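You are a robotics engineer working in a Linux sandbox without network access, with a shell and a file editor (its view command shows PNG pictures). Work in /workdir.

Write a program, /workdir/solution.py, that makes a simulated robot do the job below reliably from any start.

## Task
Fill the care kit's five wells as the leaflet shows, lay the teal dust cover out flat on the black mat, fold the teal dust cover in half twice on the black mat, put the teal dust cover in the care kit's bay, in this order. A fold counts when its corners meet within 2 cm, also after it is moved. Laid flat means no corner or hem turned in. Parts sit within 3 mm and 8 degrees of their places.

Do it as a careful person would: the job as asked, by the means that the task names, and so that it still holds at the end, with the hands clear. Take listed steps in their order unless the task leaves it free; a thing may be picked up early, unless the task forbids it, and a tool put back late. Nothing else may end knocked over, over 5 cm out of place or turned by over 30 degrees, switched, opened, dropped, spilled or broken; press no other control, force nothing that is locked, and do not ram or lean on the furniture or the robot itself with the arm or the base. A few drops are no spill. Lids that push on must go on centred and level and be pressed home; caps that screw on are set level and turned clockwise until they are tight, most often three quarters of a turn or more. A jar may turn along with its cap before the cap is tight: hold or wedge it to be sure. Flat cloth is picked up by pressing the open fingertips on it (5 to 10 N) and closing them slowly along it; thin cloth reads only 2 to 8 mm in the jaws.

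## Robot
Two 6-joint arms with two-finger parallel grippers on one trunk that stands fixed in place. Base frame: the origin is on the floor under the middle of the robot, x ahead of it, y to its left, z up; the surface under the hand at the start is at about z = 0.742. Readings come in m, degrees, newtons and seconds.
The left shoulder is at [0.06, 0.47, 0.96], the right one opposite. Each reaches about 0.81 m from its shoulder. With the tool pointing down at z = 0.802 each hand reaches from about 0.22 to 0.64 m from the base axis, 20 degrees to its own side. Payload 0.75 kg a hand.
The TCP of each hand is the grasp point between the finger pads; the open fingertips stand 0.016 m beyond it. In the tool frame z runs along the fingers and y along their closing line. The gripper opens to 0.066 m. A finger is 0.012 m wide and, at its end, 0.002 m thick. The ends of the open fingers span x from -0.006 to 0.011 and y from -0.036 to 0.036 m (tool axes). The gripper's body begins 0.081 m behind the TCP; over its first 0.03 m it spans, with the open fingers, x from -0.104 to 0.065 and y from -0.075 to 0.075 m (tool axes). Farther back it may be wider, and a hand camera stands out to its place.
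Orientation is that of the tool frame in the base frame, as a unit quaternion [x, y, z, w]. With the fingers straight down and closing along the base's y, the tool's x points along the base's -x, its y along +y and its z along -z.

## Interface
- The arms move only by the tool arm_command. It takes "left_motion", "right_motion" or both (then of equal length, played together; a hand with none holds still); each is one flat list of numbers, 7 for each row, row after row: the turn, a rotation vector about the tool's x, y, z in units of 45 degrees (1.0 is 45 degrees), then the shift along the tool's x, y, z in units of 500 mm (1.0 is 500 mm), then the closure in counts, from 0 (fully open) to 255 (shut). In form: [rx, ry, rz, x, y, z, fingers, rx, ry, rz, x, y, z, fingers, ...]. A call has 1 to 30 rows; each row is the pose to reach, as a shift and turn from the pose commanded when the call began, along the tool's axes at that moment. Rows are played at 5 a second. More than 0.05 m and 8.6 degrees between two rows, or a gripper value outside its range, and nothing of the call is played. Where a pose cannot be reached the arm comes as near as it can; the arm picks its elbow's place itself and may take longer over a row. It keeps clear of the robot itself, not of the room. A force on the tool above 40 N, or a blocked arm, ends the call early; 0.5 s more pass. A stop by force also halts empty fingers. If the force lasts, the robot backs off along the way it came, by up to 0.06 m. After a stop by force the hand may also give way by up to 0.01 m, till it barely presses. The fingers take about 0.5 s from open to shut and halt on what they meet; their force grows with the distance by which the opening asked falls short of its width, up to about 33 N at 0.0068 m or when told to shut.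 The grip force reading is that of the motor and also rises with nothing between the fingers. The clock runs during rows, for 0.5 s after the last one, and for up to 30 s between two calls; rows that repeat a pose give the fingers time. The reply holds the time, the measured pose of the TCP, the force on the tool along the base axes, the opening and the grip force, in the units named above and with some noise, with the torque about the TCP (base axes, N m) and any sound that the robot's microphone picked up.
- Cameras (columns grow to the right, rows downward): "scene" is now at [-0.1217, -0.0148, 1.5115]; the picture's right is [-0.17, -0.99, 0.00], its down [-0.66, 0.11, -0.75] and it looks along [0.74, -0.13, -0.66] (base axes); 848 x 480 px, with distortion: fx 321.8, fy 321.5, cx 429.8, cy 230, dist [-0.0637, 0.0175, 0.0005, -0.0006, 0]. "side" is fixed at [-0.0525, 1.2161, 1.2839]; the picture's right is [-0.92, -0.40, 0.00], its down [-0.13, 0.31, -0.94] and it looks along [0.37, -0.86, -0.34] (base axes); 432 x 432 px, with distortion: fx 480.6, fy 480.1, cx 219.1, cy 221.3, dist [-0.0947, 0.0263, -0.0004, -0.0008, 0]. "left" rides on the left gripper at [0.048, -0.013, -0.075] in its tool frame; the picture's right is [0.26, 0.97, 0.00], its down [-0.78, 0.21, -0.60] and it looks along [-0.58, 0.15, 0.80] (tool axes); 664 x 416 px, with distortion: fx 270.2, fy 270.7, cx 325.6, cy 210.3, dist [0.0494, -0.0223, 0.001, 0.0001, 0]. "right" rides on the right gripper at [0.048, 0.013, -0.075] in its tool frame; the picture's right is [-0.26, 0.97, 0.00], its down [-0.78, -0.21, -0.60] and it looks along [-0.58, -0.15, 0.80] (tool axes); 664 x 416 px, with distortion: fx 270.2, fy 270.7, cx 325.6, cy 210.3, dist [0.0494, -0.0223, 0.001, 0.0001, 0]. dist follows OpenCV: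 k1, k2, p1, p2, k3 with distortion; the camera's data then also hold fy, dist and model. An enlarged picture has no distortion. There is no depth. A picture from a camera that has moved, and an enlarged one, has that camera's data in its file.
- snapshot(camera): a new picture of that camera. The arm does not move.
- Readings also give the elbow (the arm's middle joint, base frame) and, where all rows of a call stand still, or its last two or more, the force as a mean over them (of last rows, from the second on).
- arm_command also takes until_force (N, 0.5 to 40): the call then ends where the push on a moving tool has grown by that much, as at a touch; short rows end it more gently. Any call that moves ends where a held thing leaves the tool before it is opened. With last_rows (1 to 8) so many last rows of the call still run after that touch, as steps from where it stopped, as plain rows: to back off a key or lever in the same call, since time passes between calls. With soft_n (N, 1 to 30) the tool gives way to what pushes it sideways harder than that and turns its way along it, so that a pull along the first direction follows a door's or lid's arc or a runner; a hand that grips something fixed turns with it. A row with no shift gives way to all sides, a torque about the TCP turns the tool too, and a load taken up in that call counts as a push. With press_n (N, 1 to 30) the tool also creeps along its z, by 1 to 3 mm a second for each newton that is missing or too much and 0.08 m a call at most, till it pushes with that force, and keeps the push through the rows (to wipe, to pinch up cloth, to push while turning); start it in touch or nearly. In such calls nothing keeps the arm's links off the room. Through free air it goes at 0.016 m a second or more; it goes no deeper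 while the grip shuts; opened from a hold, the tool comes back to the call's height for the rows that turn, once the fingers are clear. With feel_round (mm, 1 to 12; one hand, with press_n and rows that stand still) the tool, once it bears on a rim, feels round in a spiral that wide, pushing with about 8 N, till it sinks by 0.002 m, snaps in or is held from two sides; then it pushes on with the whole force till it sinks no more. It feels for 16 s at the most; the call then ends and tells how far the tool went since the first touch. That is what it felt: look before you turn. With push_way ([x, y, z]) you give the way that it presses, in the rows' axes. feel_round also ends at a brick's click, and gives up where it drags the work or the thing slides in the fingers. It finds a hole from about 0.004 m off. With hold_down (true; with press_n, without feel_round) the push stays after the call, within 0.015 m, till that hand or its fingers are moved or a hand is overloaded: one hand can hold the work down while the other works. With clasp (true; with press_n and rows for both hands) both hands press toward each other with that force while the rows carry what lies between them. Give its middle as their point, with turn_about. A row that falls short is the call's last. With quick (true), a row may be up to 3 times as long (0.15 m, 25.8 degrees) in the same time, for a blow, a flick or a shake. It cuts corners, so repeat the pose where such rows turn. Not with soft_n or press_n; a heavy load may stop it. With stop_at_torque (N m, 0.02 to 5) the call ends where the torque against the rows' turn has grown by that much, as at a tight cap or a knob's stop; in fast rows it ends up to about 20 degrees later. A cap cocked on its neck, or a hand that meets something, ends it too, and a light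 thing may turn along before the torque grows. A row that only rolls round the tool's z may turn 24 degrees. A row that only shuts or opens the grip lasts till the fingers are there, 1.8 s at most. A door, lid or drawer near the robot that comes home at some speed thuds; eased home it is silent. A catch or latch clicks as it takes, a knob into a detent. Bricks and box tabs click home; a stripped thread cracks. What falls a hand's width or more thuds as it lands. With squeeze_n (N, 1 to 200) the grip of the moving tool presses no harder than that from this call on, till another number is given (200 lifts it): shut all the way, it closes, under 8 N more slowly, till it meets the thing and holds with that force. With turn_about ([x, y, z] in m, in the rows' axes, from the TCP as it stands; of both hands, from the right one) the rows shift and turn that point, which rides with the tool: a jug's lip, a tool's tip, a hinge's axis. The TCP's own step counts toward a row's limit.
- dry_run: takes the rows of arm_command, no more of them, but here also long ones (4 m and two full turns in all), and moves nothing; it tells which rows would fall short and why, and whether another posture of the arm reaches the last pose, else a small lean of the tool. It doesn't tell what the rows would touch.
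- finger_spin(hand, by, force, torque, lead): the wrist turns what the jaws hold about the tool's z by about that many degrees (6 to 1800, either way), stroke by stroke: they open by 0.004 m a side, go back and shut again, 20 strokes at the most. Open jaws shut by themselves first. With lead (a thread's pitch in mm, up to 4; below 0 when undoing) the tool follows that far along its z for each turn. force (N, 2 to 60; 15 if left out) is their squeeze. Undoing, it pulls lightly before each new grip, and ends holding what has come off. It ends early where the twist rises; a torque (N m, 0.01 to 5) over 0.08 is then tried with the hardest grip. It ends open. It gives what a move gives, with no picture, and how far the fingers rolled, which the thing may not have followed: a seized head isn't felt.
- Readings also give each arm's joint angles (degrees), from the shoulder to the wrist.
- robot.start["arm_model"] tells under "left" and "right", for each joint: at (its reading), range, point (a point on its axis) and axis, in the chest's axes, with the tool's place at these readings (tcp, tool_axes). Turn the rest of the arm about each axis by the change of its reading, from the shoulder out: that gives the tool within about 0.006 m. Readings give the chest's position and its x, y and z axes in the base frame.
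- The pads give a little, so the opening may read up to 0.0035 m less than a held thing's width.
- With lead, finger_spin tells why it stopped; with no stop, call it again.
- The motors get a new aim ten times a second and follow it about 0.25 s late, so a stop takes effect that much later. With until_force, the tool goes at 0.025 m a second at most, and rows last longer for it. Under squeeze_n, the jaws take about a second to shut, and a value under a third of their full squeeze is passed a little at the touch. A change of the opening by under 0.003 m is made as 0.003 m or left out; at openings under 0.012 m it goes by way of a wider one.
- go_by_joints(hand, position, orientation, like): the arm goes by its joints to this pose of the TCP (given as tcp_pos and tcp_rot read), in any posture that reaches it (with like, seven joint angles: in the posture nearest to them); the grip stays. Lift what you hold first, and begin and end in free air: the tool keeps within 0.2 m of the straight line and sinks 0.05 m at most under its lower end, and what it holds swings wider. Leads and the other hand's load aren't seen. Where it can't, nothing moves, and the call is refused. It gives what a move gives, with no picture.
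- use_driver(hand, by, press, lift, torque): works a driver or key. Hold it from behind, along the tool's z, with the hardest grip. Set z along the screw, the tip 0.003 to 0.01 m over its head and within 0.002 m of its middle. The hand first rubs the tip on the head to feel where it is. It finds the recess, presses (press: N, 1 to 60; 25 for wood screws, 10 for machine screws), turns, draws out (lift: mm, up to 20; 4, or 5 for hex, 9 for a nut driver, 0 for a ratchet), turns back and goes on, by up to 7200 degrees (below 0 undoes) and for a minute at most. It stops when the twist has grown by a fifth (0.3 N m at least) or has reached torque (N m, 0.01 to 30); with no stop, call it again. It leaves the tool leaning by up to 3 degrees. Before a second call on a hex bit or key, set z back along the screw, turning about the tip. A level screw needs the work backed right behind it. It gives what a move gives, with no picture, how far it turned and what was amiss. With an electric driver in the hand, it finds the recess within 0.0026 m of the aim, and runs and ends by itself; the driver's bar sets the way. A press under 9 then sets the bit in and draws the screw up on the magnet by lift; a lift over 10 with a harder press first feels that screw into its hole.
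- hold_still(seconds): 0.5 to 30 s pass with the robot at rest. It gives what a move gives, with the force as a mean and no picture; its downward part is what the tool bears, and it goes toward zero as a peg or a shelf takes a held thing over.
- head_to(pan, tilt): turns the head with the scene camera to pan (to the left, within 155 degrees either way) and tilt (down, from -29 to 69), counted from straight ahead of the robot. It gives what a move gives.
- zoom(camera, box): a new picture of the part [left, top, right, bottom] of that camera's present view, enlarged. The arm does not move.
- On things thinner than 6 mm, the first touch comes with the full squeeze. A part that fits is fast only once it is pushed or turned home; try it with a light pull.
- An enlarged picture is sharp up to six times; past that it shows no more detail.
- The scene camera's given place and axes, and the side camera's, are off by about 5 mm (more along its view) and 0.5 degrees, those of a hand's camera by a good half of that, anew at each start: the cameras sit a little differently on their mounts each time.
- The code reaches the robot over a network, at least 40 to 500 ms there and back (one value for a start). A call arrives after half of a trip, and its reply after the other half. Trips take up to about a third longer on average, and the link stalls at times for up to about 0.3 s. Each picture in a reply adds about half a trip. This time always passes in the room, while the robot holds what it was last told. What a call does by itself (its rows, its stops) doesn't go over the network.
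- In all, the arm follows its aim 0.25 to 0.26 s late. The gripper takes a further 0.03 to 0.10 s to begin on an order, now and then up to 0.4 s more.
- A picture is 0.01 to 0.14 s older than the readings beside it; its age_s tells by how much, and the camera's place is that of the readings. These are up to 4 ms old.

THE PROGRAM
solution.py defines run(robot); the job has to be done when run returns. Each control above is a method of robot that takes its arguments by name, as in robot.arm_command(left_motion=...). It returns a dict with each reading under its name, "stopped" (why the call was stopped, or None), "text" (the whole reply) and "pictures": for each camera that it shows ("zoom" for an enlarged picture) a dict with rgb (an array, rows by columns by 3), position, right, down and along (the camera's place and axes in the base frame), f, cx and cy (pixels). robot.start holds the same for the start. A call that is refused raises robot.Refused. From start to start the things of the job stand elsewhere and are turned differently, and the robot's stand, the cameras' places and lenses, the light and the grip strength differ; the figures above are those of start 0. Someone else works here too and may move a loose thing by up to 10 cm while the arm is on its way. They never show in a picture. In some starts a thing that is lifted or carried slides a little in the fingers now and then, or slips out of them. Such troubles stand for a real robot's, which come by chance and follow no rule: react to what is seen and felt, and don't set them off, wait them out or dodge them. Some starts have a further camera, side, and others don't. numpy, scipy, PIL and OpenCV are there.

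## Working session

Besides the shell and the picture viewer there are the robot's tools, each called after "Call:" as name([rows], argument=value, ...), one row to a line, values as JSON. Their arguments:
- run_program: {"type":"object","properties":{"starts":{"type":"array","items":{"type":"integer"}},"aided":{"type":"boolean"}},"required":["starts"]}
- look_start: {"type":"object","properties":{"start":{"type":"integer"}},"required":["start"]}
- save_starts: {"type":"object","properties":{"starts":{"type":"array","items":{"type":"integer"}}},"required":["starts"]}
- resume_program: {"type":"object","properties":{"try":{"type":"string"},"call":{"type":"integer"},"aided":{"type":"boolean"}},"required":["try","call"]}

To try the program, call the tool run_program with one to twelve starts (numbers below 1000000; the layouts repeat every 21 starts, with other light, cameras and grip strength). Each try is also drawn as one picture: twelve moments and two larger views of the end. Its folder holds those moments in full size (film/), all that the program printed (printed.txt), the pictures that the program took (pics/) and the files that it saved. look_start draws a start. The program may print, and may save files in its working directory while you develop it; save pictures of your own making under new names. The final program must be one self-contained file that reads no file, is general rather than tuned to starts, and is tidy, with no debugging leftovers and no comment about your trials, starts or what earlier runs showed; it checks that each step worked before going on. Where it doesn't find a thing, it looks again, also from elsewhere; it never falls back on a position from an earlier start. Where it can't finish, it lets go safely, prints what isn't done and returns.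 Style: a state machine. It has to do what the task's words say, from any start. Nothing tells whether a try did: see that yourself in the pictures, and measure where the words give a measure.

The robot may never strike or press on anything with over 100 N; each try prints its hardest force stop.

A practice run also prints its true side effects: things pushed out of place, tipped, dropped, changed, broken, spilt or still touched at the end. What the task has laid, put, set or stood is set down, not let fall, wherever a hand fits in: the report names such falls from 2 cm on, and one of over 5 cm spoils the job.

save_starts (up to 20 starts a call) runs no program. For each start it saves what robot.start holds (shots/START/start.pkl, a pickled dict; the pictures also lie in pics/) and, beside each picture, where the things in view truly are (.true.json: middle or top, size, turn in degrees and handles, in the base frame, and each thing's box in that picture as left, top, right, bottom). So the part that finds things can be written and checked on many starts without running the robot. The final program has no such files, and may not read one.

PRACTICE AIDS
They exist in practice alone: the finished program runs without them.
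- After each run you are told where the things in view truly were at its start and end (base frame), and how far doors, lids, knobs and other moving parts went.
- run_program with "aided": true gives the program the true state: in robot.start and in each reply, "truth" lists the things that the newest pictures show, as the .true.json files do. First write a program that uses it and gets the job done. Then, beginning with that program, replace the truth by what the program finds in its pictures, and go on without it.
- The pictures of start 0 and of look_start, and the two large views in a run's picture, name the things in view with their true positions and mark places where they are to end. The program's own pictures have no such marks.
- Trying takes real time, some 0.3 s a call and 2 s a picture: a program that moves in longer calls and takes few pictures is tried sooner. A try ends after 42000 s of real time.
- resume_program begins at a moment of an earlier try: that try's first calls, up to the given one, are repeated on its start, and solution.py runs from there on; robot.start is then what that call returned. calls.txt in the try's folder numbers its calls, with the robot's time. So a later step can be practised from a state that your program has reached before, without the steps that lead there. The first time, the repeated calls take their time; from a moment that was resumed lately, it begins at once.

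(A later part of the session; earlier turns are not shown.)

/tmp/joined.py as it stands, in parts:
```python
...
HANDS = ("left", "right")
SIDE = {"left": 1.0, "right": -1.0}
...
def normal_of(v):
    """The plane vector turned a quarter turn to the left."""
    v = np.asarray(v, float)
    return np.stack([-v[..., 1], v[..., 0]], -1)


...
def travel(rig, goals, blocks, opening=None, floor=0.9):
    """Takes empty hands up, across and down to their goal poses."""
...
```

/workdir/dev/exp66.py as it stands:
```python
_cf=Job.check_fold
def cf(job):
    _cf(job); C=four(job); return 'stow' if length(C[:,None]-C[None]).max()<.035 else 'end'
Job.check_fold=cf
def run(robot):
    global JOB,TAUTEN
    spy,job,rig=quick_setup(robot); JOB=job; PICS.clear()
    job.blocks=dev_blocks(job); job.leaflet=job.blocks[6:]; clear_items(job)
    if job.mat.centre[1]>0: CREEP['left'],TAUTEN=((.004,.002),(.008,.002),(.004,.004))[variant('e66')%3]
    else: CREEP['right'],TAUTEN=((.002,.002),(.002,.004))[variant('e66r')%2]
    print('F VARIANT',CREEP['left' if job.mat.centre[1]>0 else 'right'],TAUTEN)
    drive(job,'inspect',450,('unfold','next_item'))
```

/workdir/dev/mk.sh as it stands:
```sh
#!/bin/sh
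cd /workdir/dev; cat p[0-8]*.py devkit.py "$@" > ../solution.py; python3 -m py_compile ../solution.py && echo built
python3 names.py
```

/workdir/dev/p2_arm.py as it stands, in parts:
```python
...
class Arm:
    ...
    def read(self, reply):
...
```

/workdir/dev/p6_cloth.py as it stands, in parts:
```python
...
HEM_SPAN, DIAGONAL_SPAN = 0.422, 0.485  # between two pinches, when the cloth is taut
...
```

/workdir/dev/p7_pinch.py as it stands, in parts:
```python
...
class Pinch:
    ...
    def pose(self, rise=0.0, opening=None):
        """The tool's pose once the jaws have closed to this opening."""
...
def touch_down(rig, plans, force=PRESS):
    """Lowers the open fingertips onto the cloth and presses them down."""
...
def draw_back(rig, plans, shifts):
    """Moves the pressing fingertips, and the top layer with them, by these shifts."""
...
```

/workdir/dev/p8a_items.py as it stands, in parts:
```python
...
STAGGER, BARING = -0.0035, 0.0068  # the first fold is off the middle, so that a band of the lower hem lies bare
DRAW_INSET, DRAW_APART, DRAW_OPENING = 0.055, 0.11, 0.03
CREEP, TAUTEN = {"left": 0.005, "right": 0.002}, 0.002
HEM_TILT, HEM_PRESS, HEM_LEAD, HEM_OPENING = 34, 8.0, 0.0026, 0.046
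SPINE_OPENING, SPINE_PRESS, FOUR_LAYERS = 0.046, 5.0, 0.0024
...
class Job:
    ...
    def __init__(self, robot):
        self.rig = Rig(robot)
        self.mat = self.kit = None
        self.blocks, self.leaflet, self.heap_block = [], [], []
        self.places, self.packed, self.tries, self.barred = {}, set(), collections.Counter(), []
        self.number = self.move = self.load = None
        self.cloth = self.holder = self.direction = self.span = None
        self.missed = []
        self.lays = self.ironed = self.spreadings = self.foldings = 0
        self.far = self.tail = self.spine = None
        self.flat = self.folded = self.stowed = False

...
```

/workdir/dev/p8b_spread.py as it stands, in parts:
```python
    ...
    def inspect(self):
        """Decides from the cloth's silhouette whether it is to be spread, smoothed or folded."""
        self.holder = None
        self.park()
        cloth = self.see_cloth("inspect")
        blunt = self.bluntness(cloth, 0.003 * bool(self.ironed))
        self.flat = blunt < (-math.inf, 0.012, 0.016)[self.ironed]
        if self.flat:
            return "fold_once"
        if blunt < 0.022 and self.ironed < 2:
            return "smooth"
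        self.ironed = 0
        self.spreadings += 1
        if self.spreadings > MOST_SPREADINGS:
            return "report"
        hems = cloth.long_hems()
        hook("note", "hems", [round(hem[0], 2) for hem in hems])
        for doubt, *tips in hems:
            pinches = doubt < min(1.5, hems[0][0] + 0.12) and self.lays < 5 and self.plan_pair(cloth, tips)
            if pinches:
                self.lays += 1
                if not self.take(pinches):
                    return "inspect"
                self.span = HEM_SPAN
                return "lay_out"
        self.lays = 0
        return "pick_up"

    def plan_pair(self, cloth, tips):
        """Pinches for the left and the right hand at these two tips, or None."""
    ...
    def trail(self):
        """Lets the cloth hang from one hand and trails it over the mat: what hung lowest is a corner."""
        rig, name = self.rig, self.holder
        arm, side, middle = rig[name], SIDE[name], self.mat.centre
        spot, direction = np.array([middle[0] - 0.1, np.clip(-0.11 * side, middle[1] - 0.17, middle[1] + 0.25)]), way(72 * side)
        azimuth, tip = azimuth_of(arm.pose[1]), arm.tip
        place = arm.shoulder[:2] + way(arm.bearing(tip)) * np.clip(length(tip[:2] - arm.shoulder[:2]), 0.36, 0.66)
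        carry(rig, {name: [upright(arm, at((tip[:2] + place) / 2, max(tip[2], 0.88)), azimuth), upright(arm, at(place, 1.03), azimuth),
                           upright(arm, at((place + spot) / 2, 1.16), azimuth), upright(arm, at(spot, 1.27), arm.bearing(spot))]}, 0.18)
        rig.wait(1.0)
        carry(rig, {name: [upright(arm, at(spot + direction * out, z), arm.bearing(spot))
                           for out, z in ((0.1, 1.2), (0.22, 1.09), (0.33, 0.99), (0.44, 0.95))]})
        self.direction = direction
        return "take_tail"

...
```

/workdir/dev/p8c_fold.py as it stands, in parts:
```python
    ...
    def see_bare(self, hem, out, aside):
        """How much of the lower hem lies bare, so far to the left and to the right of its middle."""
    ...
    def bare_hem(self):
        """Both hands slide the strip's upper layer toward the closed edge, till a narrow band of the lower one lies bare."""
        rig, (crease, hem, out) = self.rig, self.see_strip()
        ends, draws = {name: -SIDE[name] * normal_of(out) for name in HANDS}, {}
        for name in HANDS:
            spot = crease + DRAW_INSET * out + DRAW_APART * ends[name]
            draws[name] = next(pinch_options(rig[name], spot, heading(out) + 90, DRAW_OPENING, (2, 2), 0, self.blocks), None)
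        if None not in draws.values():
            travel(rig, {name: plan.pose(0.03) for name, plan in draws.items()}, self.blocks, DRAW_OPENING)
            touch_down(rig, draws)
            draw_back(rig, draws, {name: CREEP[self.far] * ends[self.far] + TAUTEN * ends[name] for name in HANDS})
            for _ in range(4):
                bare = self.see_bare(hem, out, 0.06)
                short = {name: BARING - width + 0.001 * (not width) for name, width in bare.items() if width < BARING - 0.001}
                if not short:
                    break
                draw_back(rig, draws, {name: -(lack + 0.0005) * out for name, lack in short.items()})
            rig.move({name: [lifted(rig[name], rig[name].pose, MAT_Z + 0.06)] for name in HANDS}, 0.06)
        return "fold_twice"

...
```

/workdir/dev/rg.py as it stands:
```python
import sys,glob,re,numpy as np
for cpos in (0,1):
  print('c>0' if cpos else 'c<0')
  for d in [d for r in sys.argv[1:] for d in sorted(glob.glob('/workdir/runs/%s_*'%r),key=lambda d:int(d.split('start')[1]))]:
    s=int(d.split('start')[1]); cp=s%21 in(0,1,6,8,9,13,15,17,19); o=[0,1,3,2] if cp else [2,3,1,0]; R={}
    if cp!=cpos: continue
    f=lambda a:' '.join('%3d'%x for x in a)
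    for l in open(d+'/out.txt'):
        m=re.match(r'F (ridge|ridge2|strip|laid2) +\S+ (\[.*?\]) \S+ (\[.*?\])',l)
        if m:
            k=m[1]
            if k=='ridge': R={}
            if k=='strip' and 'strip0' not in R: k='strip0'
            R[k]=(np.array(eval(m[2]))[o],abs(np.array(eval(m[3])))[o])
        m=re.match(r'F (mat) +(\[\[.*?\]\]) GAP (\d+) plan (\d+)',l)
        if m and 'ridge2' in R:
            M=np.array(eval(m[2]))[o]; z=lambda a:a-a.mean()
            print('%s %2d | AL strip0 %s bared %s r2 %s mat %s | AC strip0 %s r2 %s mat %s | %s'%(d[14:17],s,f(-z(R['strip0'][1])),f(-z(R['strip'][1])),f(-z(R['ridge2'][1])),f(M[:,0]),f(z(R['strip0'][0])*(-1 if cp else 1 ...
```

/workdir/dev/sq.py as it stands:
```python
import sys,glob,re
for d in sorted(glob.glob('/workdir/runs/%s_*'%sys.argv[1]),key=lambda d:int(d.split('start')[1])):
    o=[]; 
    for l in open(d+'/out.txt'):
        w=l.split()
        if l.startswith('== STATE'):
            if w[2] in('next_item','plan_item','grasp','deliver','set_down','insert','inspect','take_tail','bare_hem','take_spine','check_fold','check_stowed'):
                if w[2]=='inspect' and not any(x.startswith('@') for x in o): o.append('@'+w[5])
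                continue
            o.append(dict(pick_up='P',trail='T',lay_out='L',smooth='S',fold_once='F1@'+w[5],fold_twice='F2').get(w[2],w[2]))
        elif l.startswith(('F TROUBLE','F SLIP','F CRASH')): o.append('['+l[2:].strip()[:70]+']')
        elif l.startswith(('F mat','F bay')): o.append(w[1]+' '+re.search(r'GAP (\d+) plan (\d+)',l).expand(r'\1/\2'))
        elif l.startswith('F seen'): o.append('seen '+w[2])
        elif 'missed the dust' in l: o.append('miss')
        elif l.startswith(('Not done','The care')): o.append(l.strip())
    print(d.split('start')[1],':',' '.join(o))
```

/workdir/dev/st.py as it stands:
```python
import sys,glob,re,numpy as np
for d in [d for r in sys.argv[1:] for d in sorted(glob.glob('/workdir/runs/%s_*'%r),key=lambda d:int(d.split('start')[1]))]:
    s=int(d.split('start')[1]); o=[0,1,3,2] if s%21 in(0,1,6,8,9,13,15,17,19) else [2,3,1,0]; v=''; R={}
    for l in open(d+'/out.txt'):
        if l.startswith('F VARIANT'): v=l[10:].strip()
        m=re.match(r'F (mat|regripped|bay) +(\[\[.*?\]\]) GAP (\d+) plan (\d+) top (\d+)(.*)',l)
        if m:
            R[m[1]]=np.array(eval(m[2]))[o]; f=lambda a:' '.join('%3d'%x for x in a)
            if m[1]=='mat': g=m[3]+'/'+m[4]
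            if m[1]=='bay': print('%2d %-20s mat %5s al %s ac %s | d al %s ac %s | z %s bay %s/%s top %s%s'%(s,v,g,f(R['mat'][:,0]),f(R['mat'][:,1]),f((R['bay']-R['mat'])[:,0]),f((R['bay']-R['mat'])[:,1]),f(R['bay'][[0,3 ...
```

```bash
cd /workdir/dev && python3 - <<'E'
def sub(f,a,b):
    s=open(f).read(); assert s.count(a)==1,(f,a,s.count(a)); open(f,'w').write(s.replace(a,b))
sub('p8b_spread.py','''            pinches = doubt < min(1.5, hems[0][0] + 0.12) and self.lays < 5 and self.plan_pair(cloth, tips)
            if pinches:
                self.lays += 1
''','''            pinches = doubt < min(1.2 + 0.35 * self.trails, hems[0][0] + 0.12) and self.lays < 5 and self.plan_pair(cloth, tips)
            if pinches:
                self.lays += 1
''')
sub('p8b_spread.py','''                self.span = HEM_SPAN
''','''                self.span, self.trails = HEM_SPAN, 0
''')
sub('p8b_spread.py','''        self.direction = direction
''','''        self.direction, self.trails = direction, self.trails + 1
''')
sub('p8a_items.py','self.lays = self.ironed','self.trails = self.lays = self.ironed')
E
./mk.sh hooksm.py exp66.py
```

```text
built
undefined []
```

Call:
run_program(starts=[0,1,6,8,9,13,15,17,3,12,16,18], aided=true)

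```text
start 0: the program ran to its end; ended at 339 s after 141 calls; force stops 0; side effects: none; picture: runs/138_start0/film.png
truly, at the start (base frame, m): small grease tub middle [0.309, 0.429, 0.764], turned 64.0 degrees; oil dropper bottle middle [0.455, 0.404, 0.789], turned -153.0 degrees; spare tap tube middle [0.472, 0.466, 0.784], turned -106.0 degrees; push grease gun middle [0.605, 0.455, 0.789], turned 47.0 degrees; fuse vial middle [0.557, 0.459, 0.768], turned -100.0 degrees; teal dust cover middle [0.506, 0.051, 0.767], its own corners [[0.529, 0.1, 0.743], [0.612, 0.043, 0.744], [0.464, 0.088, 0.779], [0.361, 0.024, 0.743]], 18% lying open; black mat top [0.48, 0.12, 0.742], turned -90.0 degrees; care kit's bay top [0.515, -0.275, 0.744], turned -90.0 degrees; care kit case middle [0.482, -0.275, 0.757], turned -90.0 degrees
truly, at the end (base frame, m): small grease tub middle [0.329, 0.593, 0.764], turned 66.0 degrees; oil dropper bottle middle [0.454, 0.579, 0.789], turned -155.0 degrees; spare tap tube middle [0.493, 0.63, 0.751], turned 149.0 degrees; push grease gun middle [0.6, 0.625, 0.754], turned 12.0 degrees; fuse vial middle [0.561, 0.549, 0.748], turned -179.0 degrees; teal dust cover middle [0.438, 0.009, 0.746], its own corners [[0.315, 0.016, 0.743], [0.313, 0.031, 0.743], [0.307, 0.028, 0.747], [0.327, 0.061, 0.761]], 27% lying open; black mat top [0.48, 0.12, 0.742], turned -90.0 degrees; care kit's bay top [0.515, -0.275, 0.744], turned -90.0 degrees

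start 1: the program ran to its end; ended at 479 s after 202 calls; force stops 0; side effects: none; picture: runs/138_start1/film.png
truly, at the start (base frame, m): small grease tub middle [0.551, 0.331, 0.765], turned -171.0 degrees; oil dropper bottle middle [0.507, 0.396, 0.789], turned 150.0 degrees; spare tap tube middle [0.313, 0.494, 0.784], turned -66.0 degrees; push grease gun middle [0.388, 0.386, 0.789], turned -175.0 degrees; fuse vial middle [0.573, 0.502, 0.768], turned -5.0 degrees; teal dust cover middle [0.497, 0.06, 0.762], its own corners [[0.512, 0.115, 0.743], [0.608, 0.097, 0.743], [0.414, 0.062, 0.754], [0.345, 0.026, 0.743]], 21% lying open; black mat top [0.48, 0.07, 0.742], turned -90.0 degrees; care kit's bay top [0.515, -0.325, 0.744], turned -90.0 degrees; care kit case middle [0.482, -0.325, 0.757], turned -90.0 degrees
truly, at the end (base frame, m): small grease tub middle [0.547, 0.545, 0.764], turned -163.0 degrees; oil dropper bottle middle [0.507, 0.535, 0.789], turned 148.0 degrees; spare tap tube middle [0.313, 0.494, 0.784], turned -66.0 degrees; push grease gun middle [0.382, 0.57, 0.754], turned -176.0 degrees; fuse vial middle [0.587, 0.509, 0.768], turned 130.0 degrees; teal dust cover middle [0.5, -0.34, 0.75], its own corners [[0.412, -0.239, 0.745], [0.428, -0.248, 0.745], [0.421, -0.254, 0.752], [0.415, -0.237, 0.752]], 25% lying open; black mat top [0.48, 0.07, 0.742], turned -90.0 degrees; care kit's bay top [0.516, -0.328, 0.744], turned -90.0 degrees; care kit case middle [0.483, -0.328, 0.757], turned -90.0 degrees

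start 6: the program ran to its end; ended at 475 s after 186 calls; force stops 0; side effects: kit cover is still touched; picture: runs/138_start6/film.png
truly, at the start (base frame, m): small grease tub middle [0.476, 0.448, 0.764], turned -158.0 degrees; oil dropper bottle middle [0.375, 0.445, 0.789], turned -63.0 degrees; spare tap tube middle [0.349, 0.532, 0.784], turned -112.0 degrees; push grease gun middle [0.523, 0.556, 0.789], turned 86.0 degrees; fuse vial middle [0.319, 0.467, 0.768], turned -177.0 degrees; teal dust cover middle [0.497, 0.111, 0.766], its own corners [[0.535, 0.154, 0.743], [0.608, 0.08, 0.745], [0.532, 0.127, 0.809], [0.351, 0.154, 0.743]], 18% lying open; black mat top [0.48, 0.12, 0.742], turned -90.0 degrees; care kit's bay top [0.515, -0.275, 0.744], turned -90.0 degrees; care kit case middle [0.482, -0.275, 0.757], turned -90.0 degrees
truly, at the end (base frame, m): small grease tub middle [0.479, 0.596, 0.764], turned -159.0 degrees; oil dropper bottle middle [0.378, 0.574, 0.789], turned -84.0 degrees; spare tap tube middle [0.332, 0.587, 0.751], turned 169.0 degrees; push grease gun middle [0.523, 0.556, 0.789], turned 86.0 degrees; fuse vial middle [0.29, 0.494, 0.748], turned 17.0 degrees; teal dust cover middle [0.414, 0.1, 0.751], its own corners [[0.388, -0.114, 0.743], [0.385, -0.101, 0.747], [0.304, 0.281, 0.753], [0.3, 0.276, 0.743]], 46% lying open; black mat top [0.48, 0.12, 0.742], turned -90.0 degrees; care kit's bay top [0.515, -0.275, 0.744], turned -90.0 degrees; care kit leaflet middle [0.824, 0.252, 0.873], turned -76.0 degrees; care kit case middle [0.482, -0.275, 0.757], turned -90.0 degrees

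start 8: the program ran to its end; ended at 376 s after 151 calls; force stops 0; side effects: none; picture: runs/138_start8/film.png
truly, at the start (base frame, m): small grease tub middle [0.52, 0.424, 0.764], turned 115.0 degrees; oil dropper bottle middle [0.527, 0.607, 0.789], turned 139.0 degrees; spare tap tube middle [0.408, 0.506, 0.784], turned -101.0 degrees; push grease gun middle [0.63, 0.427, 0.789], turned -6.0 degrees; fuse vial middle [0.553, 0.512, 0.768], turned 47.0 degrees; teal dust cover middle [0.485, 0.129, 0.768], its own corners [[0.519, 0.183, 0.743], [0.6, 0.113, 0.743], [0.461, 0.187, 0.775], [0.324, 0.165, 0.743]], 23% lying open; black mat top [0.48, 0.12, 0.742], turned -90.0 degrees; care kit's bay top [0.515, -0.275, 0.744], turned -90.0 degrees; care kit case middle [0.482, -0.275, 0.757], turned -90.0 degrees
truly, at the end (base frame, m): small grease tub middle [0.517, 0.597, 0.764], turned 111.0 degrees; oil dropper bottle middle [0.528, 0.636, 0.789], turned 125.0 degrees; spare tap tube middle [0.408, 0.597, 0.751], turned 54.0 degrees; push grease gun middle [0.626, 0.577, 0.789], turned -1.0 degrees; fuse vial middle [0.595, 0.675, 0.748], turned -108.0 degrees; teal dust cover middle [0.505, -0.297, 0.749], its own corners [[0.419, -0.201, 0.745], [0.419, -0.199, 0.747], [0.424, -0.198, 0.749], [0.421, -0.218, 0.751]], 24% lying open; black mat top [0.48, 0.12, 0.742], turned -90.0 degrees; care kit's bay top [0.516, -0.278, 0.744], turned -90.0 degrees; care kit case middle [0.483, -0.277, 0.757], turned -90.0 degrees

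start 9: the program ran to its end; ended at 561 s after 211 calls; force stops 0; side effects: kit cover is still touched; picture: runs/138_start9/film.png
truly, at the start (base frame, m): small grease tub middle [0.562, 0.521, 0.764], turned -133.0 degrees; oil dropper bottle middle [0.638, 0.433, 0.789], turned -114.0 degrees; spare tap tube middle [0.364, 0.471, 0.784], turned -114.0 degrees; push grease gun middle [0.297, 0.509, 0.789], turned -42.0 degrees; fuse vial middle [0.58, 0.452, 0.768], turned -174.0 degrees; teal dust cover middle [0.523, 0.168, 0.766], its own corners [[0.565, 0.214, 0.743], [0.634, 0.138, 0.743], [0.53, 0.21, 0.81], [0.359, 0.206, 0.743]], 21% lying open; black mat top [0.48, 0.12, 0.742], turned -90.0 degrees; care kit's bay top [0.515, -0.275, 0.744], turned -90.0 degrees; care kit case middle [0.482, -0.275, 0.757], turned -90.0 degrees
truly, at the end (base frame, m): small grease tub middle [0.564, 0.599, 0.764], turned -133.0 degrees; oil dropper bottle middle [0.64, 0.58, 0.789], turned -124.0 degrees; spare tap tube middle [0.35, 0.613, 0.751], turned -35.0 degrees; push grease gun middle [0.3, 0.595, 0.754], turned -5.0 degrees; fuse vial middle [0.58, 0.507, 0.748], turned -179.0 degrees; teal dust cover middle [0.412, 0.094, 0.752], its own corners [[0.373, -0.102, 0.746], [0.38, -0.118, 0.743], [0.3, 0.271, 0.743], [0.307, 0.277, 0.746]], 46% lying open; care kit's bay top [0.515, -0.275, 0.744], turned -90.0 degrees; care kit case middle [0.482, -0.275, 0.757], turned -90.0 degrees; care kit leaflet middle [0.832, 0.254, 0.873], turned -101.0 degrees

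start 13: the program ran to its end; ended at 468 s after 198 calls; force stops 0; side effects: none; picture: runs/138_start13/film.png
truly, at the start (base frame, m): small grease tub middle [0.448, 0.451, 0.764], turned -99.0 degrees; oil dropper bottle middle [0.595, 0.437, 0.789], turned -134.0 degrees; spare tap tube middle [0.376, 0.465, 0.784], turned -88.0 degrees; push grease gun middle [0.296, 0.527, 0.789], turned -120.0 degrees; fuse vial middle [0.546, 0.397, 0.768], turned -160.0 degrees; teal dust cover middle [0.494, 0.182, 0.765], its own corners [[0.528, 0.222, 0.743], [0.587, 0.145, 0.747], [0.503, 0.224, 0.805], [0.339, 0.209, 0.743]], 19% lying open; black mat top [0.48, 0.12, 0.742], turned -90.0 degrees; care kit's bay top [0.515, -0.275, 0.744], turned -90.0 degrees; care kit case middle [0.482, -0.275, 0.757], turned -90.0 degrees
truly, at the end (base frame, m): small grease tub middle [0.445, 0.592, 0.764], turned -96.0 degrees; oil dropper bottle middle [0.592, 0.581, 0.789], turned -133.0 degrees; spare tap tube middle [0.531, 0.691, 0.751], turned 29.0 degrees; push grease gun middle [0.286, 0.64, 0.754], turned -25.0 degrees; fuse vial middle [0.568, 0.561, 0.748], turned -139.0 degrees; teal dust cover middle [0.477, 0.187, 0.749], its own corners [[0.323, 0.28, 0.746], [0.547, 0.41, 0.755], [0.309, 0.118, 0.743], [0.545, -0.068, 0.768]], 53% lying open; black mat top [0.48, 0.12, 0.742], turned -90.0 degrees; care kit's bay top [0.515, -0.275, 0.744], turned -90.0 degrees; care kit case middle [0.482, -0.275, 0.757], turned -90.0 degrees; care kit leaflet middle [0.825, 0.293, 0.873], turned -77.0 degrees

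start 15: the program ran to its end; ended at 417 s after 168 calls; force stops 0; side effects: none; picture: runs/138_start15/film.png
truly, at the start (base frame, m): small grease tub middle [0.478, 0.512, 0.764], turned -47.0 degrees; oil dropper bottle middle [0.58, 0.491, 0.789], turned 86.0 degrees; spare tap tube middle [0.395, 0.416, 0.784], turned -75.0 degrees; push grease gun middle [0.324, 0.458, 0.789], turned -50.0 degrees; fuse vial middle [0.472, 0.428, 0.768], turned 49.0 degrees; teal dust cover middle [0.471, 0.042, 0.766], its own corners [[0.495, 0.092, 0.743], [0.583, 0.058, 0.743], [0.425, 0.012, 0.779], [0.32, -0.015, 0.743]], 20% lying open; black mat top [0.48, 0.12, 0.742], turned -90.0 degrees; care kit's bay top [0.515, -0.275, 0.744], turned -90.0 degrees; care kit case middle [0.482, -0.275, 0.757], turned -90.0 degrees
truly, at the end (base frame, m): small grease tub middle [0.477, 0.596, 0.764], turned -52.0 degrees; oil dropper bottle middle [0.575, 0.581, 0.789], turned 91.0 degrees; spare tap tube middle [0.393, 0.605, 0.751], turned 0.0 degrees; push grease gun middle [0.318, 0.62, 0.754], turned 5.0 degrees; fuse vial middle [0.481, 0.47, 0.748], turned -12.0 degrees; teal dust cover middle [0.535, -0.276, 0.751], its own corners [[0.482, -0.163, 0.773], [0.469, -0.186, 0.751], [0.515, -0.163, 0.75], [0.485, -0.163, 0.767]], 25% lying open; black mat top [0.48, 0.12, 0.742], turned -90.0 degrees; care kit's bay top [0.516, -0.278, 0.744], turned -90.0 degrees; care kit case middle [0.483, -0.278, 0.757], turned -90.0 degrees

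start 17: the program ran to its end; ended at 359 s after 165 calls; force stops 0; side effects: none; picture: runs/138_start17/film.png
truly, at the start (base frame, m): small grease tub middle [0.457, 0.537, 0.764], turned 55.0 degrees; oil dropper bottle middle [0.636, 0.515, 0.789], turned -22.0 degrees; spare tap tube middle [0.375, 0.553, 0.784], turned -77.0 degrees; push grease gun middle [0.407, 0.44, 0.789], turned 129.0 degrees; fuse vial middle [0.334, 0.512, 0.768], turned 132.0 degrees; teal dust cover middle [0.469, 0.068, 0.769], its own corners [[0.484, 0.126, 0.743], [0.574, 0.066, 0.743], [0.429, 0.102, 0.761], [0.309, 0.032, 0.743]], 20% lying open; black mat top [0.48, 0.12, 0.742], turned -90.0 degrees; care kit's bay top [0.515, -0.275, 0.744], turned -90.0 degrees; care kit case middle [0.482, -0.275, 0.757], turned -90.0 degrees
truly, at the end (base frame, m): small grease tub middle [0.458, 0.598, 0.764], turned 63.0 degrees; oil dropper bottle middle [0.632, 0.577, 0.789], turned -19.0 degrees; spare tap tube middle [0.361, 0.597, 0.751], turned -163.0 degrees; push grease gun middle [0.398, 0.603, 0.754], turned -166.0 degrees; fuse vial middle [0.339, 0.555, 0.748], turned 174.0 degrees; teal dust cover middle [0.496, -0.301, 0.75], its own corners [[0.398, -0.229, 0.745], [0.404, -0.21, 0.749], [0.397, -0.214, 0.752], [0.418, -0.223, 0.754]], 24% lying open; black mat top [0.48, 0.12, 0.742], turned -90.0 degrees; care kit's bay top [0.516, -0.277, 0.744], turned -90.0 degrees; care kit case middle [0.483, -0.277, 0.757], turned -90.0 degrees

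start 3: the program ran to its end; ended at 364 s after 157 calls; force stops 0; side effects: none; picture: runs/138_start3/film.png
truly, at the start (base frame, m): small grease tub middle [0.44, 0.466, 0.764], turned 74.0 degrees; oil dropper bottle middle [0.327, 0.223, 0.789], turned 61.0 degrees; spare tap tube middle [0.359, 0.294, 0.784], turned -77.0 degrees; push grease gun middle [0.532, 0.251, 0.789], turned 36.0 degrees; fuse vial middle [0.407, 0.275, 0.768], turned -98.0 degrees; teal dust cover middle [0.46, -0.152, 0.767], its own corners [[0.502, -0.112, 0.743], [0.579, -0.156, 0.743], [0.43, -0.1, 0.767], [0.304, -0.143, 0.743]], 20% lying open; black mat top [0.48, -0.08, 0.742], turned -90.0 degrees; care kit's bay top [0.515, -0.475, 0.744], turned -90.0 degrees
truly, at the end (base frame, m): small grease tub middle [0.44, 0.466, 0.764], turned 74.0 degrees; oil dropper bottle middle [0.311, 0.436, 0.757], turned -3.0 degrees; spare tap tube middle [0.385, 0.407, 0.751], turned 5.0 degrees; push grease gun middle [0.521, 0.41, 0.754], turned 14.0 degrees; fuse vial middle [0.41, 0.34, 0.748], turned 178.0 degrees; teal dust cover middle [0.498, -0.488, 0.748], its own corners [[0.561, -0.375, 0.745], [0.556, -0.372, 0.754], [0.549, -0.375, 0.757], [0.549, -0.382, 0.756]], 26% lying open; black mat top [0.48, -0.08, 0.742], turned -90.0 degrees; care kit's bay top [0.516, -0.479, 0.744], turned -90.0 degrees; care kit case middle [0.483, -0.479, 0.757], turned -90.0 degrees

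start 12: the program ran to its end; ended at 520 s after 199 calls; force stops 0; side effects: none; picture: runs/138_start12/film.png
truly, at the start (base frame, m): small grease tub middle [0.497, 0.286, 0.764], turned -96.0 degrees; oil dropper bottle middle [0.426, 0.233, 0.789], turned -78.0 degrees; spare tap tube middle [0.369, 0.347, 0.784], turned -106.0 degrees; push grease gun middle [0.641, 0.233, 0.789], turned -95.0 degrees; fuse vial middle [0.444, 0.296, 0.768], turned 12.0 degrees; teal dust cover middle [0.49, -0.142, 0.766], its own corners [[0.509, -0.081, 0.743], [0.598, -0.139, 0.743], [0.477, -0.097, 0.805], [0.331, -0.162, 0.743]], 20% lying open; black mat top [0.48, -0.08, 0.742], turned -90.0 degrees; care kit's bay top [0.515, -0.475, 0.744], turned -90.0 degrees; care kit case middle [0.482, -0.475, 0.757], turned -90.0 degrees
truly, at the end (base frame, m): small grease tub middle [0.497, 0.392, 0.764], turned -97.0 degrees; oil dropper bottle middle [0.385, 0.437, 0.757], turned -8.0 degrees; spare tap tube middle [0.369, 0.347, 0.784], turned -106.0 degrees; push grease gun middle [0.684, 0.379, 0.754], turned 115.0 degrees; fuse vial middle [0.483, 0.575, 0.748], turned -94.0 degrees; teal dust cover middle [0.499, -0.492, 0.749], its own corners [[0.55, -0.377, 0.759], [0.549, -0.388, 0.756], [0.567, -0.382, 0.75], [0.558, -0.376, 0.755]], 26% lying open; black mat top [0.48, -0.08, 0.742], turned -90.0 degrees; care kit's bay top [0.516, -0.478, 0.744], turned -90.0 degrees; care kit case middle [0.483, -0.478, 0.757], turned -90.0 degrees; care kit leaflet middle [0.801, -0.114, 0.873], turned -88.0 degrees

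start 16: the program ran to its end; ended at 502 s after 210 calls; force stops 0; side effects: none; picture: runs/138_start16/film.png
truly, at the start (base frame, m): small grease tub middle [0.4, 0.208, 0.764], turned 76.0 degrees; oil dropper bottle middle [0.547, 0.224, 0.789], turned -18.0 degrees; spare tap tube middle [0.307, 0.225, 0.784], turned -81.0 degrees; push grease gun middle [0.285, 0.3, 0.789], turned 111.0 degrees; fuse vial middle [0.569, 0.323, 0.768], turned -88.0 degrees; teal dust cover middle [0.501, -0.098, 0.766], its own corners [[0.502, -0.043, 0.743], [0.598, -0.072, 0.749], [0.442, -0.102, 0.78], [0.358, -0.174, 0.743]], 20% lying open; black mat top [0.48, -0.08, 0.742], turned -90.0 degrees; care kit's bay top [0.515, -0.475, 0.744], turned -90.0 degrees
truly, at the end (base frame, m): small grease tub middle [0.396, 0.393, 0.764], turned 103.0 degrees; oil dropper bottle middle [0.544, 0.374, 0.789], turned 1.0 degrees; spare tap tube middle [0.313, 0.413, 0.751], turned -178.0 degrees; push grease gun middle [0.282, 0.403, 0.754], turned -5.0 degrees; fuse vial middle [0.57, 0.396, 0.748], turned 12.0 degrees; teal dust cover middle [0.503, -0.495, 0.749], its own corners [[0.582, -0.39, 0.745], [0.577, -0.385, 0.752], [0.566, -0.383, 0.753], [0.563, -0.398, 0.763]], 25% lying open; black mat top [0.48, -0.08, 0.742], turned -90.0 degrees; care kit's bay top [0.516, -0.478, 0.744], turned -90.0 degrees; care kit case middle [0.483, -0.478, 0.757], turned -90.0 degrees

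start 18: the program ran to its end; ended at 506 s after 239 calls; force stops 0; side effects: none; picture: runs/138_start18/film.png
truly, at the start (base frame, m): small grease tub middle [0.43, 0.265, 0.764], turned 73.0 degrees; oil dropper bottle middle [0.293, 0.34, 0.789], turned 51.0 degrees; spare tap tube middle [0.368, 0.293, 0.784], turned -76.0 degrees; push grease gun middle [0.478, 0.373, 0.789], turned 173.0 degrees; fuse vial middle [0.531, 0.295, 0.768], turned 41.0 degrees; teal dust cover middle [0.507, -0.08, 0.764], its own corners [[0.527, -0.022, 0.743], [0.617, -0.068, 0.744], [0.451, -0.044, 0.753], [0.342, -0.127, 0.743]], 21% lying open; black mat top [0.48, -0.08, 0.742], turned -90.0 degrees; care kit's bay top [0.515, -0.475, 0.744], turned -90.0 degrees
truly, at the end (base frame, m): small grease tub middle [0.426, 0.391, 0.764], turned 89.0 degrees; oil dropper bottle middle [0.293, 0.34, 0.789], turned 51.0 degrees; spare tap tube middle [0.37, 0.404, 0.751], turned -3.0 degrees; push grease gun middle [0.478, 0.373, 0.789], turned 173.0 degrees; fuse vial middle [0.53, 0.342, 0.748], turned 2.0 degrees; teal dust cover middle [0.49, -0.496, 0.749], its own corners [[0.558, -0.384, 0.747], [0.556, -0.384, 0.746], [0.551, -0.392, 0.759], [0.547, -0.383, 0.75]], 25% lying open; black mat top [0.48, -0.08, 0.742], turned -90.0 degrees; care kit's bay top [0.516, -0.479, 0.744], turned -90.0 degrees; care kit case middle [0.483, -0.479, 0.757], turned -90.0 degrees; care kit leaflet middle [0.822, -0.097, 0.873], turned -89.0 degrees
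```

```bash
cd /workdir/dev; python3 sq.py 138 | cut -c1-250; python3 st.py 138; python3 rg.py 138
```

```text
0 : @38 P T L L S F1@188 F2 mat 50/47 seen 45
1 : @31 P T L L L L S F1@291 F2 mat 24/23 seen 27 stow bay 19/18 seen 18
3 : @32 P T L L S F1@177 F2 mat 12/9 seen 13 stow bay 18/14 seen 18
6 : @31 P T L L L L [SLIP lay_out the load slipped out of the fingers] recover_cloth T L L S F1@358 F2 [TROUBLE fold_twice a pinch has missed a layer]
8 : @37 P T L L S F1@190 F2 mat 9/9 seen 11 stow bay 20/20 seen 21
9 : @40 P T L L P miss L miss P T L L S F1@438 F2 [TROUBLE fold_twice a pinch has missed a layer]
12 : @38 P T [SLIP trail the load slipped out of the fingers] return_cloth recover_cloth P T L L L S F1@300 F2 mat 14/13 seen 9 stow bay 20/19 seen 21
13 : @37 P T L miss L P T L miss miss miss miss P T L
15 : @40 P T L L S F1@192 F2 mat 12/12 seen 13 stow bay 51/51 seen 25
16 : @38 P T L L P T L L S F1@307 F2 mat 23/13 seen 15 stow bay 27/21 seen 23
17 : @33 P T L L S F1@175 F2 mat 28/27 seen 31 stow bay 23/23 seen 27
18 : @28 P T L miss L L L L S F1@324 F2 mat 14/14 seen 14 stow bay 16/11 seen 14
 1 0.004 0.002          mat 24/23 al  -1  -4  -2   7 ac  13  -6 -10   3 | d al  10  -3  -3  -4 ac -11   2   3   6 | z  10   3 bay 19/18 top 33 [-98, 81]
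 3 0.002 0.004          mat  12/9 al   0  -1  -4   5 ac   1   1  -1  -1 | d al   6   0   0  -6 ac  -6  -6   3   8 | z  14   3 bay 18/14 top 32 [37, 101]
 8 0.008 0.002          mat   9/9 al   2   0  -3   1 ac   4   2  -3  -3 | d al  12  -6  -2  -4 ac  -4   1   1   1 | z   9   3 bay 20/20 top 38 [-96, 72]
12 0.002 0.002          mat 14/13 al   2  -4  -5   7 ac  -2   2  -3   3 | d al   5   0   0  -6 ac  -5  -8   5   8 | z  14   8 bay 20/19 top 38 [40, 95]
15 0.004 0.004          mat 12/12 al   0   0  -1   1 ac   6  -6   0   1 | d al  17  -6  -5  -7 ac -25   0  -3  26 | z   9   8 bay 51/51 top 33 [-29, 107]
16 0.002 0.004          mat 23/13 al   0  -3  -2   5 ac  -6   0   0   6 | d al   9  -3  -2  -4 ac  -3  -6   5   4 | z  21   3 bay 27/21 top 35 [56, 87]
17 0.008 0.002          mat 28/27 al   3  -5  -7   9 ac  17  -7   0 -10 | d al   1   0  -2   1 ac  -3   0   0   4 | z  12   3 bay 23/23 top 47 [-113, 56]
18 0.002 0.002          mat 14/14 al   1  -6  -3   8 ac   2  -2   4  -3 | d al   5   3   1 -10 ac  -4  -4   1   6 | z  17   4 bay 16/11 top 40 [37, 90]
c<0
138  3 | AL strip0  -2   2  -2   2 bared   0   1  -2   2 r2   0   0  -2   4 mat   0  -1  -4   5 | AC strip0   1  -2  -1   2 r2  -4   0   2   2 mat   1   1  -1  -1 | 9
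138 12 | AL strip0   1   0   0  -2 bared   0   0  -2   1 r2   0  -1  -1   3 mat   2  -4  -5   7 | AC strip0   1   1  -1   0 r2  -6  -1   4   3 mat  -2   2  -3   3 | 13
138 16 | AL strip0   1   0  -1   1 bared   0   0  -2   2 r2   2  -1  -3   2 mat   0  -3  -2   5 | AC strip0  -3   3  -2   2 r2  -5   2   2   1 mat  -6   0   0   6 | 13
138 18 | AL strip0   0   3  -3   0 bared  -1   2  -5   4 r2  -1  -1  -3   5 mat   1  -6  -3   8 | AC strip0   1   0   0  -1 r2   0   4   0  -6 mat   2  -2   4  -3 | 14
c>0
138  0 | AL strip0   4  -2  -1  -1 bared  -1  -2  -2   7 r2   1  -4  -5   9 mat  -7  -3   0  11 | AC strip0   4   1  -1  -5 r2  -6   3  -3   6 mat  28 -10  -4 -15 | 47
138  1 | AL strip0   0   0  -4   2 bared  -3   2  -7   9 r2   0  -2  -6   8 mat  -1  -4  -2   7 | AC strip0   0   0   0   0 r2  -4   3   1   0 mat  13  -6 -10   3 | 23
138  8 | AL strip0   3  -4   5  -4 bared   3  -3   1  -1 r2   7   0  -3  -3 mat   2   0  -3   1 | AC strip0  -6  -4  -2  12 r2   4   3   2  -9 mat   4   2  -3  -3 | 9
138 15 | AL strip0   0   0  -1   1 bared  -1   2  -5   4 r2   0  -1  -2   5 mat   0   0  -1   1 | AC strip0  -1   0   3   0 r2  -3   2   1   0 mat   6  -6   0   1 | 12
138 17 | AL strip0   1  -1   0   1 bared  -4   2  -5   7 r2  -2  -2  -5   9 mat   3  -5  -7   9 | AC strip0   9  -4  -2  -1 r2  -5   5  -4   3 mat  17  -7   0 -10 | 27
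```

```bash
cd /workdir/dev && python3 - <<'E'
def sub(f,a,b):
    s=open(f).read(); assert s.count(a)==1,(f,a,s.count(a)); open(f,'w').write(s.replace(a,b))
sub('p8c_fold.py','''        ends, draws = {name: -SIDE[name] * normal_of(out) for name in HANDS}, {}
        for name in HANDS:
            spot = crease + DRAW_INSET * out + DRAW_APART * ends[name]
''','''        bare, draws = self.see_bare(hem, out, 0.06), {}
        for name in HANDS:
            spot = crease + DRAW_INSET * out - SIDE[name] * DRAW_APART * normal_of(out)
''')
sub('p8c_fold.py','''        if None not in draws.values():
            travel(rig, {name: plan.pose(0.03) for name, plan in draws.items()}, self.blocks, DRAW_OPENING)
            touch_down(rig, draws)
            draw_back(rig, draws, {name: CREEP[self.far] * ends[self.far] + TAUTEN * ends[name] for name in HANDS})
            for _ in range(4):
                bare = self.see_bare(hem, out, 0.06)
                short = {name: BARING - width + 0.001 * (not width) for name, width in bare.items() if width < BARING - 0.001}
                if not short:
                    break
                draw_back(rig, draws, {name: -(lack + 0.0005) * out for name, lack in short.items()})
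''','''        if min(bare.values()) < BARING - 0.0015 and None not in draws.values():
            travel(rig, {name: plan.pose(0.03) for name, plan in draws.items()}, self.blocks, DRAW_OPENING)
            touch_down(rig, draws)
            for _ in range(4):
                short = {name: BARING - width + 0.001 * (not width) for name, width in bare.items() if width < BARING - 0.001}
                if short:
                    draw_back(rig, draws, {name: -(lack + 0.0005) * out for name, lack in short.items()})
                    bare = self.see_bare(hem, out, 0.06)
''')
sub('p8a_items.py','''CREEP, TAUTEN = {"left": 0.005, "right": 0.002}, 0.002
''','')
E
for s in 6 9 0; do echo "#### $s"; sed -n '/STATE fold_once/,$p' ../runs/138_start$s/out.txt | grep -v "^SEE\|rect" | cut -c1-170; done; echo; sed -n '/STATE lay_out/,$p' ../runs/138_start13/out.txt | grep "SEE\|hems\|miss" | cut -c1-200
```

```text
#### 6
== STATE fold_once 131 t 358 21:56:44
F flat z [4, 21, 1, 11] sides [305, 312, 438, 422]
   [stopped] 134 stopped in row 15 (right hand): the held thing left the tool; the commanded pose is now the measured one
F ridge    ridge-wise [220, 214, -216, -216] cross [-135, 123, -137, 136] z [7, 23, 1, 9] [2.1, 2.1]
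F laid     ridge-wise [218, 217, -218, -220] cross [-140, -141, -142, -140] z [10, 1, 2, 1] [2.1, 2.0]
== STATE bare_hem 146 t 394 21:58:58
F strip    out [-11, -11, -9, -10] along [218, 218, -217, -219] z [11, 1, 4, 1] width 156 skew 0 [0.482 0.102]
F bared    out [-10, -11, -7, -10] along [222, 218, -215, -219] bare [0, 0]
F bared    out [-15, -11, -12, -10] along [225, 218, -204, -219] bare [6, 8]
== STATE fold_twice 164 t 426 22:00:20
F strip    out [-16, -12, -9, -8] along [222, 215, -207, -222] z [10, 1, 6, 1] width 158 skew 3 [0.485 0.103]
F bared    out [-16, -12, -9, -8] along [222, 215, -207, -222] bare [7, 9]
   lead 0.5
   lead 0.4
   lead 3.0
   [stopped] 180 stopped in row 12 (right hand): the held thing left the tool; the commanded pose is now the measured one
   [stopped] 181 stopped in row 4 (right hand): the held thing left the tool; the commanded pose is now the measured one
F undrawn  out [-15, -10, -6, -4] along [207, 202, -192, -206]
F ridge2   ridge-wise [-5, 0, 0, 0] cross [203, 199, -187, -200] z [11, 1, 5, 1] [1.9, 2.1]
F TROUBLE fold_twice a pinch has missed a layer
== END leave_cloth 186 474.1
#### 9
== STATE fold_once 159 t 438 21:58:48
F flat z [1, 4, 2, 6] sides [308, 307, 436, 424]
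   [stopped] 162 stopped in row 10 (left hand): the held thing left the tool; the commanded pose is now the measured one
F ridge    ridge-wise [219, 221, -215, -215] cross [-135, 135, -134, 136] z [1, 4, 1, 6] [2.2, 2.9]
F laid     ridge-wise [219, 220, -215, -215] cross [-140, -141, -140, -141] z [3, 1, 4, 1] [2.2, 2.5]
== STATE bare_hem 174 t 481 22:01:10
F strip    out [-12, -11, -14, -13] along [218, 219, -216, -217] z [3, 1, 4, 1] width 160 skew 0 [0.486 0.1  ]
F bared    out [-11, -11, -15, -13] along [220, 219, -211, -217] bare [0, 4]
F bared    out [-15, -11, -15, -13] along [226, 219, -205, -217] bare [5, 6]
F bared    out [-18, -11, -16, -13] along [227, 219, -203, -217] bare [7, 7]
== STATE fold_twice 193 t 518 22:02:46
F strip    out [-19, -13, -12, -10] along [223, 215, -207, -221] z [1, 1, 5, 1] width 157 skew 3 [0.484 0.103]
F bared    out [-19, -13, -12, -10] along [223, 215, -207, -221] bare [6, 7]
   lead 0.9
   lead 2.6
   [stopped] 206 stopped in row 4 (right hand): the held thing left the tool; the commanded pose is now the measured one
F undrawn  out [-17, -8, -1, -4] along [209, 205, -186, -203]
F ridge2   ridge-wise [-4, 4, 9, 5] cross [202, 199, -182, -199] z [4, 1, 4, 1] [2.9, 2.2]
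F TROUBLE fold_twice a pinch has missed a layer
== END leave_cloth 211 560.2
#### 0
== STATE fold_once 68 t 188 21:47:16
F flat z [18, 7, 1, 1] sides [308, 316, 433, 424]
   [stopped] 71 stopped in row 6 (left hand): the held thing left the tool; the commanded pose is now the measured one
   [stopped] 72 stopped in row 8 (right hand): the held thing left the tool; the commanded pose is now the measured one
F ridge    ridge-wise [214, 219, -218, -217] cross [-131, 135, -139, 137] z [17, 4, 1, 1] [2.1, 2.1]
F laid     ridge-wise [210, 216, -221, -220] cross [-138, -141, -140, -136] z [19, 4, 1, -1] [2.1, 2.3]
== STATE bare_hem 84 t 229 21:50:15
F strip    out [-16, -13, -6, -10] along [212, 219, -218, -218] z [19, 4, 1, 0] width 157 skew 1 [0.485 0.102]
F bared    out [-15, -13, -5, -10] along [214, 219, -216, -218] bare [0, 0]
F bared    out [-21, -13, -7, -10] along [217, 219, -208, -218] bare [6, 6]
== STATE fold_twice 101 t 257 21:51:54
F strip    out [-21, -14, -6, -9] along [217, 218, -208, -218] z [19, 4, 3, 0] width 156 skew 1 [0.484 0.103]
F bared    out [-21, -14, -6, -9] along [217, 218, -208, -218] bare [7, 6]
   lead 2.1
F undrawn  out [-17, -8, 1, -8] along [200, 204, -188, -204]
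F ridge2   ridge-wise [0, 9, 12, 3] cross [191, 197, -183, -198] z [19, 4, 2, 1] [2.1, 2.9]
F half2    ridge-wise [-2, 6, 20, 11] cross [157, 163, -146, -162] z [19, 4, 2, 1] [2.1, 2.9]
F hanging2 ridge-wise [-26, 4, 8, 2] cross [21, 2, -2, -3] z [32, 36, 49, 37] [1.7, 2.5]
F laid2    ridge-wise [-47, -9, -4, -15] cross [208, 201, 187, 198] z [19, 5, 1, 1] [1.9, 2.7]
== STATE take_spine 122 t 305 21:55:29
F draped   [[-8, 29, 19], [-3, -10, 5], [11, -15, 1], [0, -4, 1]] GAP 51 plan 47 top 34 
   swerve 0.10402053634953745 0.17999999999999985
   handover 30 51.101027369577594 28
F spine    w 0.0 tip [-9, 8, 10]
F handed   [[-7, 28, 19], [-3, -10, 5], [11, -14, 1], [0, -4, 1]] GAP 50 plan 46 top 44 
== STATE check_fold 138 t 333 21:57:54
F mat      [[-7, 28, 19], [-3, -10, 5], [11, -15, 1], [0, -4, 1]] GAP 50 plan 47 top 26 
F seen 45
== END end 141 338.5

SEE inspect 41 open 0.56 top 0.780 [[0.297, 0.062, 0.743], [0.549, -0.094, 0.768], [0.306, 0.24, 0.745], [0.545, 0.412, 0.75]] sides [0.297 0.414 0.294 0.429] diag [0.178 0.506] area 0.0819
   hems [np.float64(1.03), np.float64(1.5)]
   a pinch missed the dust cover
SEE inspect 56 open 0.55 top 0.777 [[0.297, 0.062, 0.743], [0.551, -0.09, 0.77], [0.31, 0.233, 0.757], [0.544, 0.412, 0.748]] sides [0.297 0.403 0.295 0.428] diag [0.172 0.503] area 0.0799
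   hems [np.float64(1.15), np.float64(1.54)]
SEE inspect 76 open 0.44 top 0.773 [[0.56, -0.074, 0.748], [0.322, -0.055, 0.755], [0.511, 0.065, 0.751], [0.572, 0.346, 0.743]] sides [0.239 0.224 0.288 0.42 ] diag [0.147 0.473] area 0.0602
   hems [np.float64(1.28), np.float64(1.47), np.float64(1.98), np.float64(2.06), np.float64(2.13), np.float64(2.29)]
SEE tail 85 open 0.33 top 0.966 [[0.509, 0.229, 0.743], [0.519, 0.359, 0.958], [0.322, 0.166, 0.76], [0.44, 0.021, 0.743]] sides [0.251 0.34  0.188 0.219] diag [0.198 0.408] area 0.0701
SEE inspect 105 open 0.45 top 0.781 [[0.483, 0.154, 0.743], [0.552, 0.407, 0.776], [0.323, 0.096, 0.743], [0.546, -0.068, 0.745]] sides [0.264 0.388 0.277 0.231] diag [0.17  0.476] area 0.0659
   hems [np.float64(1.19)]
   a pinch missed the dust cover
SEE inspect 122 open 0.45 top 0.780 [[0.483, 0.154, 0.743], [0.544, 0.414, 0.772], [0.326, 0.098, 0.743], [0.546, -0.068, 0.745]] sides [0.269 0.385 0.276 0.231] diag [0.167 0.483] area 0.0665
   hems [np.float64(1.28)]
   a pinch missed the dust cover
SEE inspect 139 open 0.44 top 0.777 [[0.483, 0.154, 0.743], [0.537, 0.416, 0.768], [0.325, 0.1, 0.751], [0.539, -0.068, 0.747]] sides [0.269 0.381 0.272 0.229] diag [0.167 0.484] area 0.065
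   hems [np.float64(1.54)]
   a pinch missed the dust cover
SEE inspect 154 open 0.45 top 0.778 [[0.483, 0.155, 0.743], [0.543, 0.427, 0.752], [0.33, 0.092, 0.751], [0.539, -0.068, 0.747]] sides [0.279 0.397 0.263 0.23 ] diag [0.166 0.495] area 0.0657
   hems [np.float64(0.85)]
   a pinch missed the dust cover
SEE inspect 169 open 0.45 top 0.779 [[0.483, 0.155, 0.743], [0.529, 0.428, 0.744], [0.338, 0.113, 0.745], [0.539, -0.068, 0.747]] sides [0.277 0.368 0.27  0.23 ] diag [0.151 0.496] area 0.0654
   hems [np.float64(1.56)]
SEE tail 179 open 0.31 top 0.954 [[0.461, 0.021, 0.743], [0.314, 0.01, 0.745], [0.439, -0.115, 0.746], [0.512, -0.313, 0.953]] sides [0.147 0.177 0.296 0.398] diag [0.138 0.432] area 0.051
```

```bash
cd /workdir/dev && python3 view.py '^bay' 4 400 138; cat view.py | head -30
```

```text
import sys,pickle,glob,re,numpy as np,cv2
def load(run,pat=None):
    L=[]
    with open(f'/workdir/runs/{run}/log.pkl','rb') as f:
        while True:
            try: e=pickle.load(f)
            except EOFError: return L
            if pat and not re.search(pat,e['tag']): continue
            if e['rgb'].ndim<3: e['rgb']=cv2.imdecode(e['rgb'],1)[...,::-1].copy()
            L.append(e)
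def sheet(ims,n,w,out='a.png'):
    T=[]
    for tag,im in ims:
        h=int(w*482/848); s=min(w/im.shape[1],h/im.shape[0]); r=cv2.resize(im,None,fx=s,fy=s,interpolation=cv2.INTER_AREA); c=np.zeros((h,w,3),np.uint8); c[:r.shape[0],:r.shape[1]]=r[:h,:w]
        cv2.putText(c,tag,(3,13),0,.45,(255,0,0),1); T.append(c)
    while len(T)%n: T.append(T[0]*0)
    cv2.imwrite('/workdir/pics/'+out,np.vstack([np.hstack(T[i:i+n]) for i in range(0,len(T),n)])[...,::-1])
if __name__=='__main__':
    pat,n,w=sys.argv[1],int(sys.argv[2]),int(sys.argv[3]); ims=[]
    for run in sys.argv[4:]:
        for e in load(run,pat):
            if re.search(pat,e['tag']): ims.append((f"{run.split('start')[1]}:{e['n']} {e['tag']}",e.get('drawn',e['rgb'])))
    sheet(ims,n,w); print(len(ims))Traceback (most recent call last):
  File "/workdir/dev/view.py", line 21, in <module>
    for e in load(run,pat):
             ~~~~^^^^^^^^^
  File "/workdir/dev/view.py", line 4, in load
    with open(f'/workdir/runs/{run}/log.pkl','rb') as f:
         ~~~~^^^^^^^^^^^^^^^^^^^^^^^^^^^^^^^^^^^^^
FileNotFoundError: [Errno 2] No such file or directory: '/workdir/runs/138/log.pkl'
```

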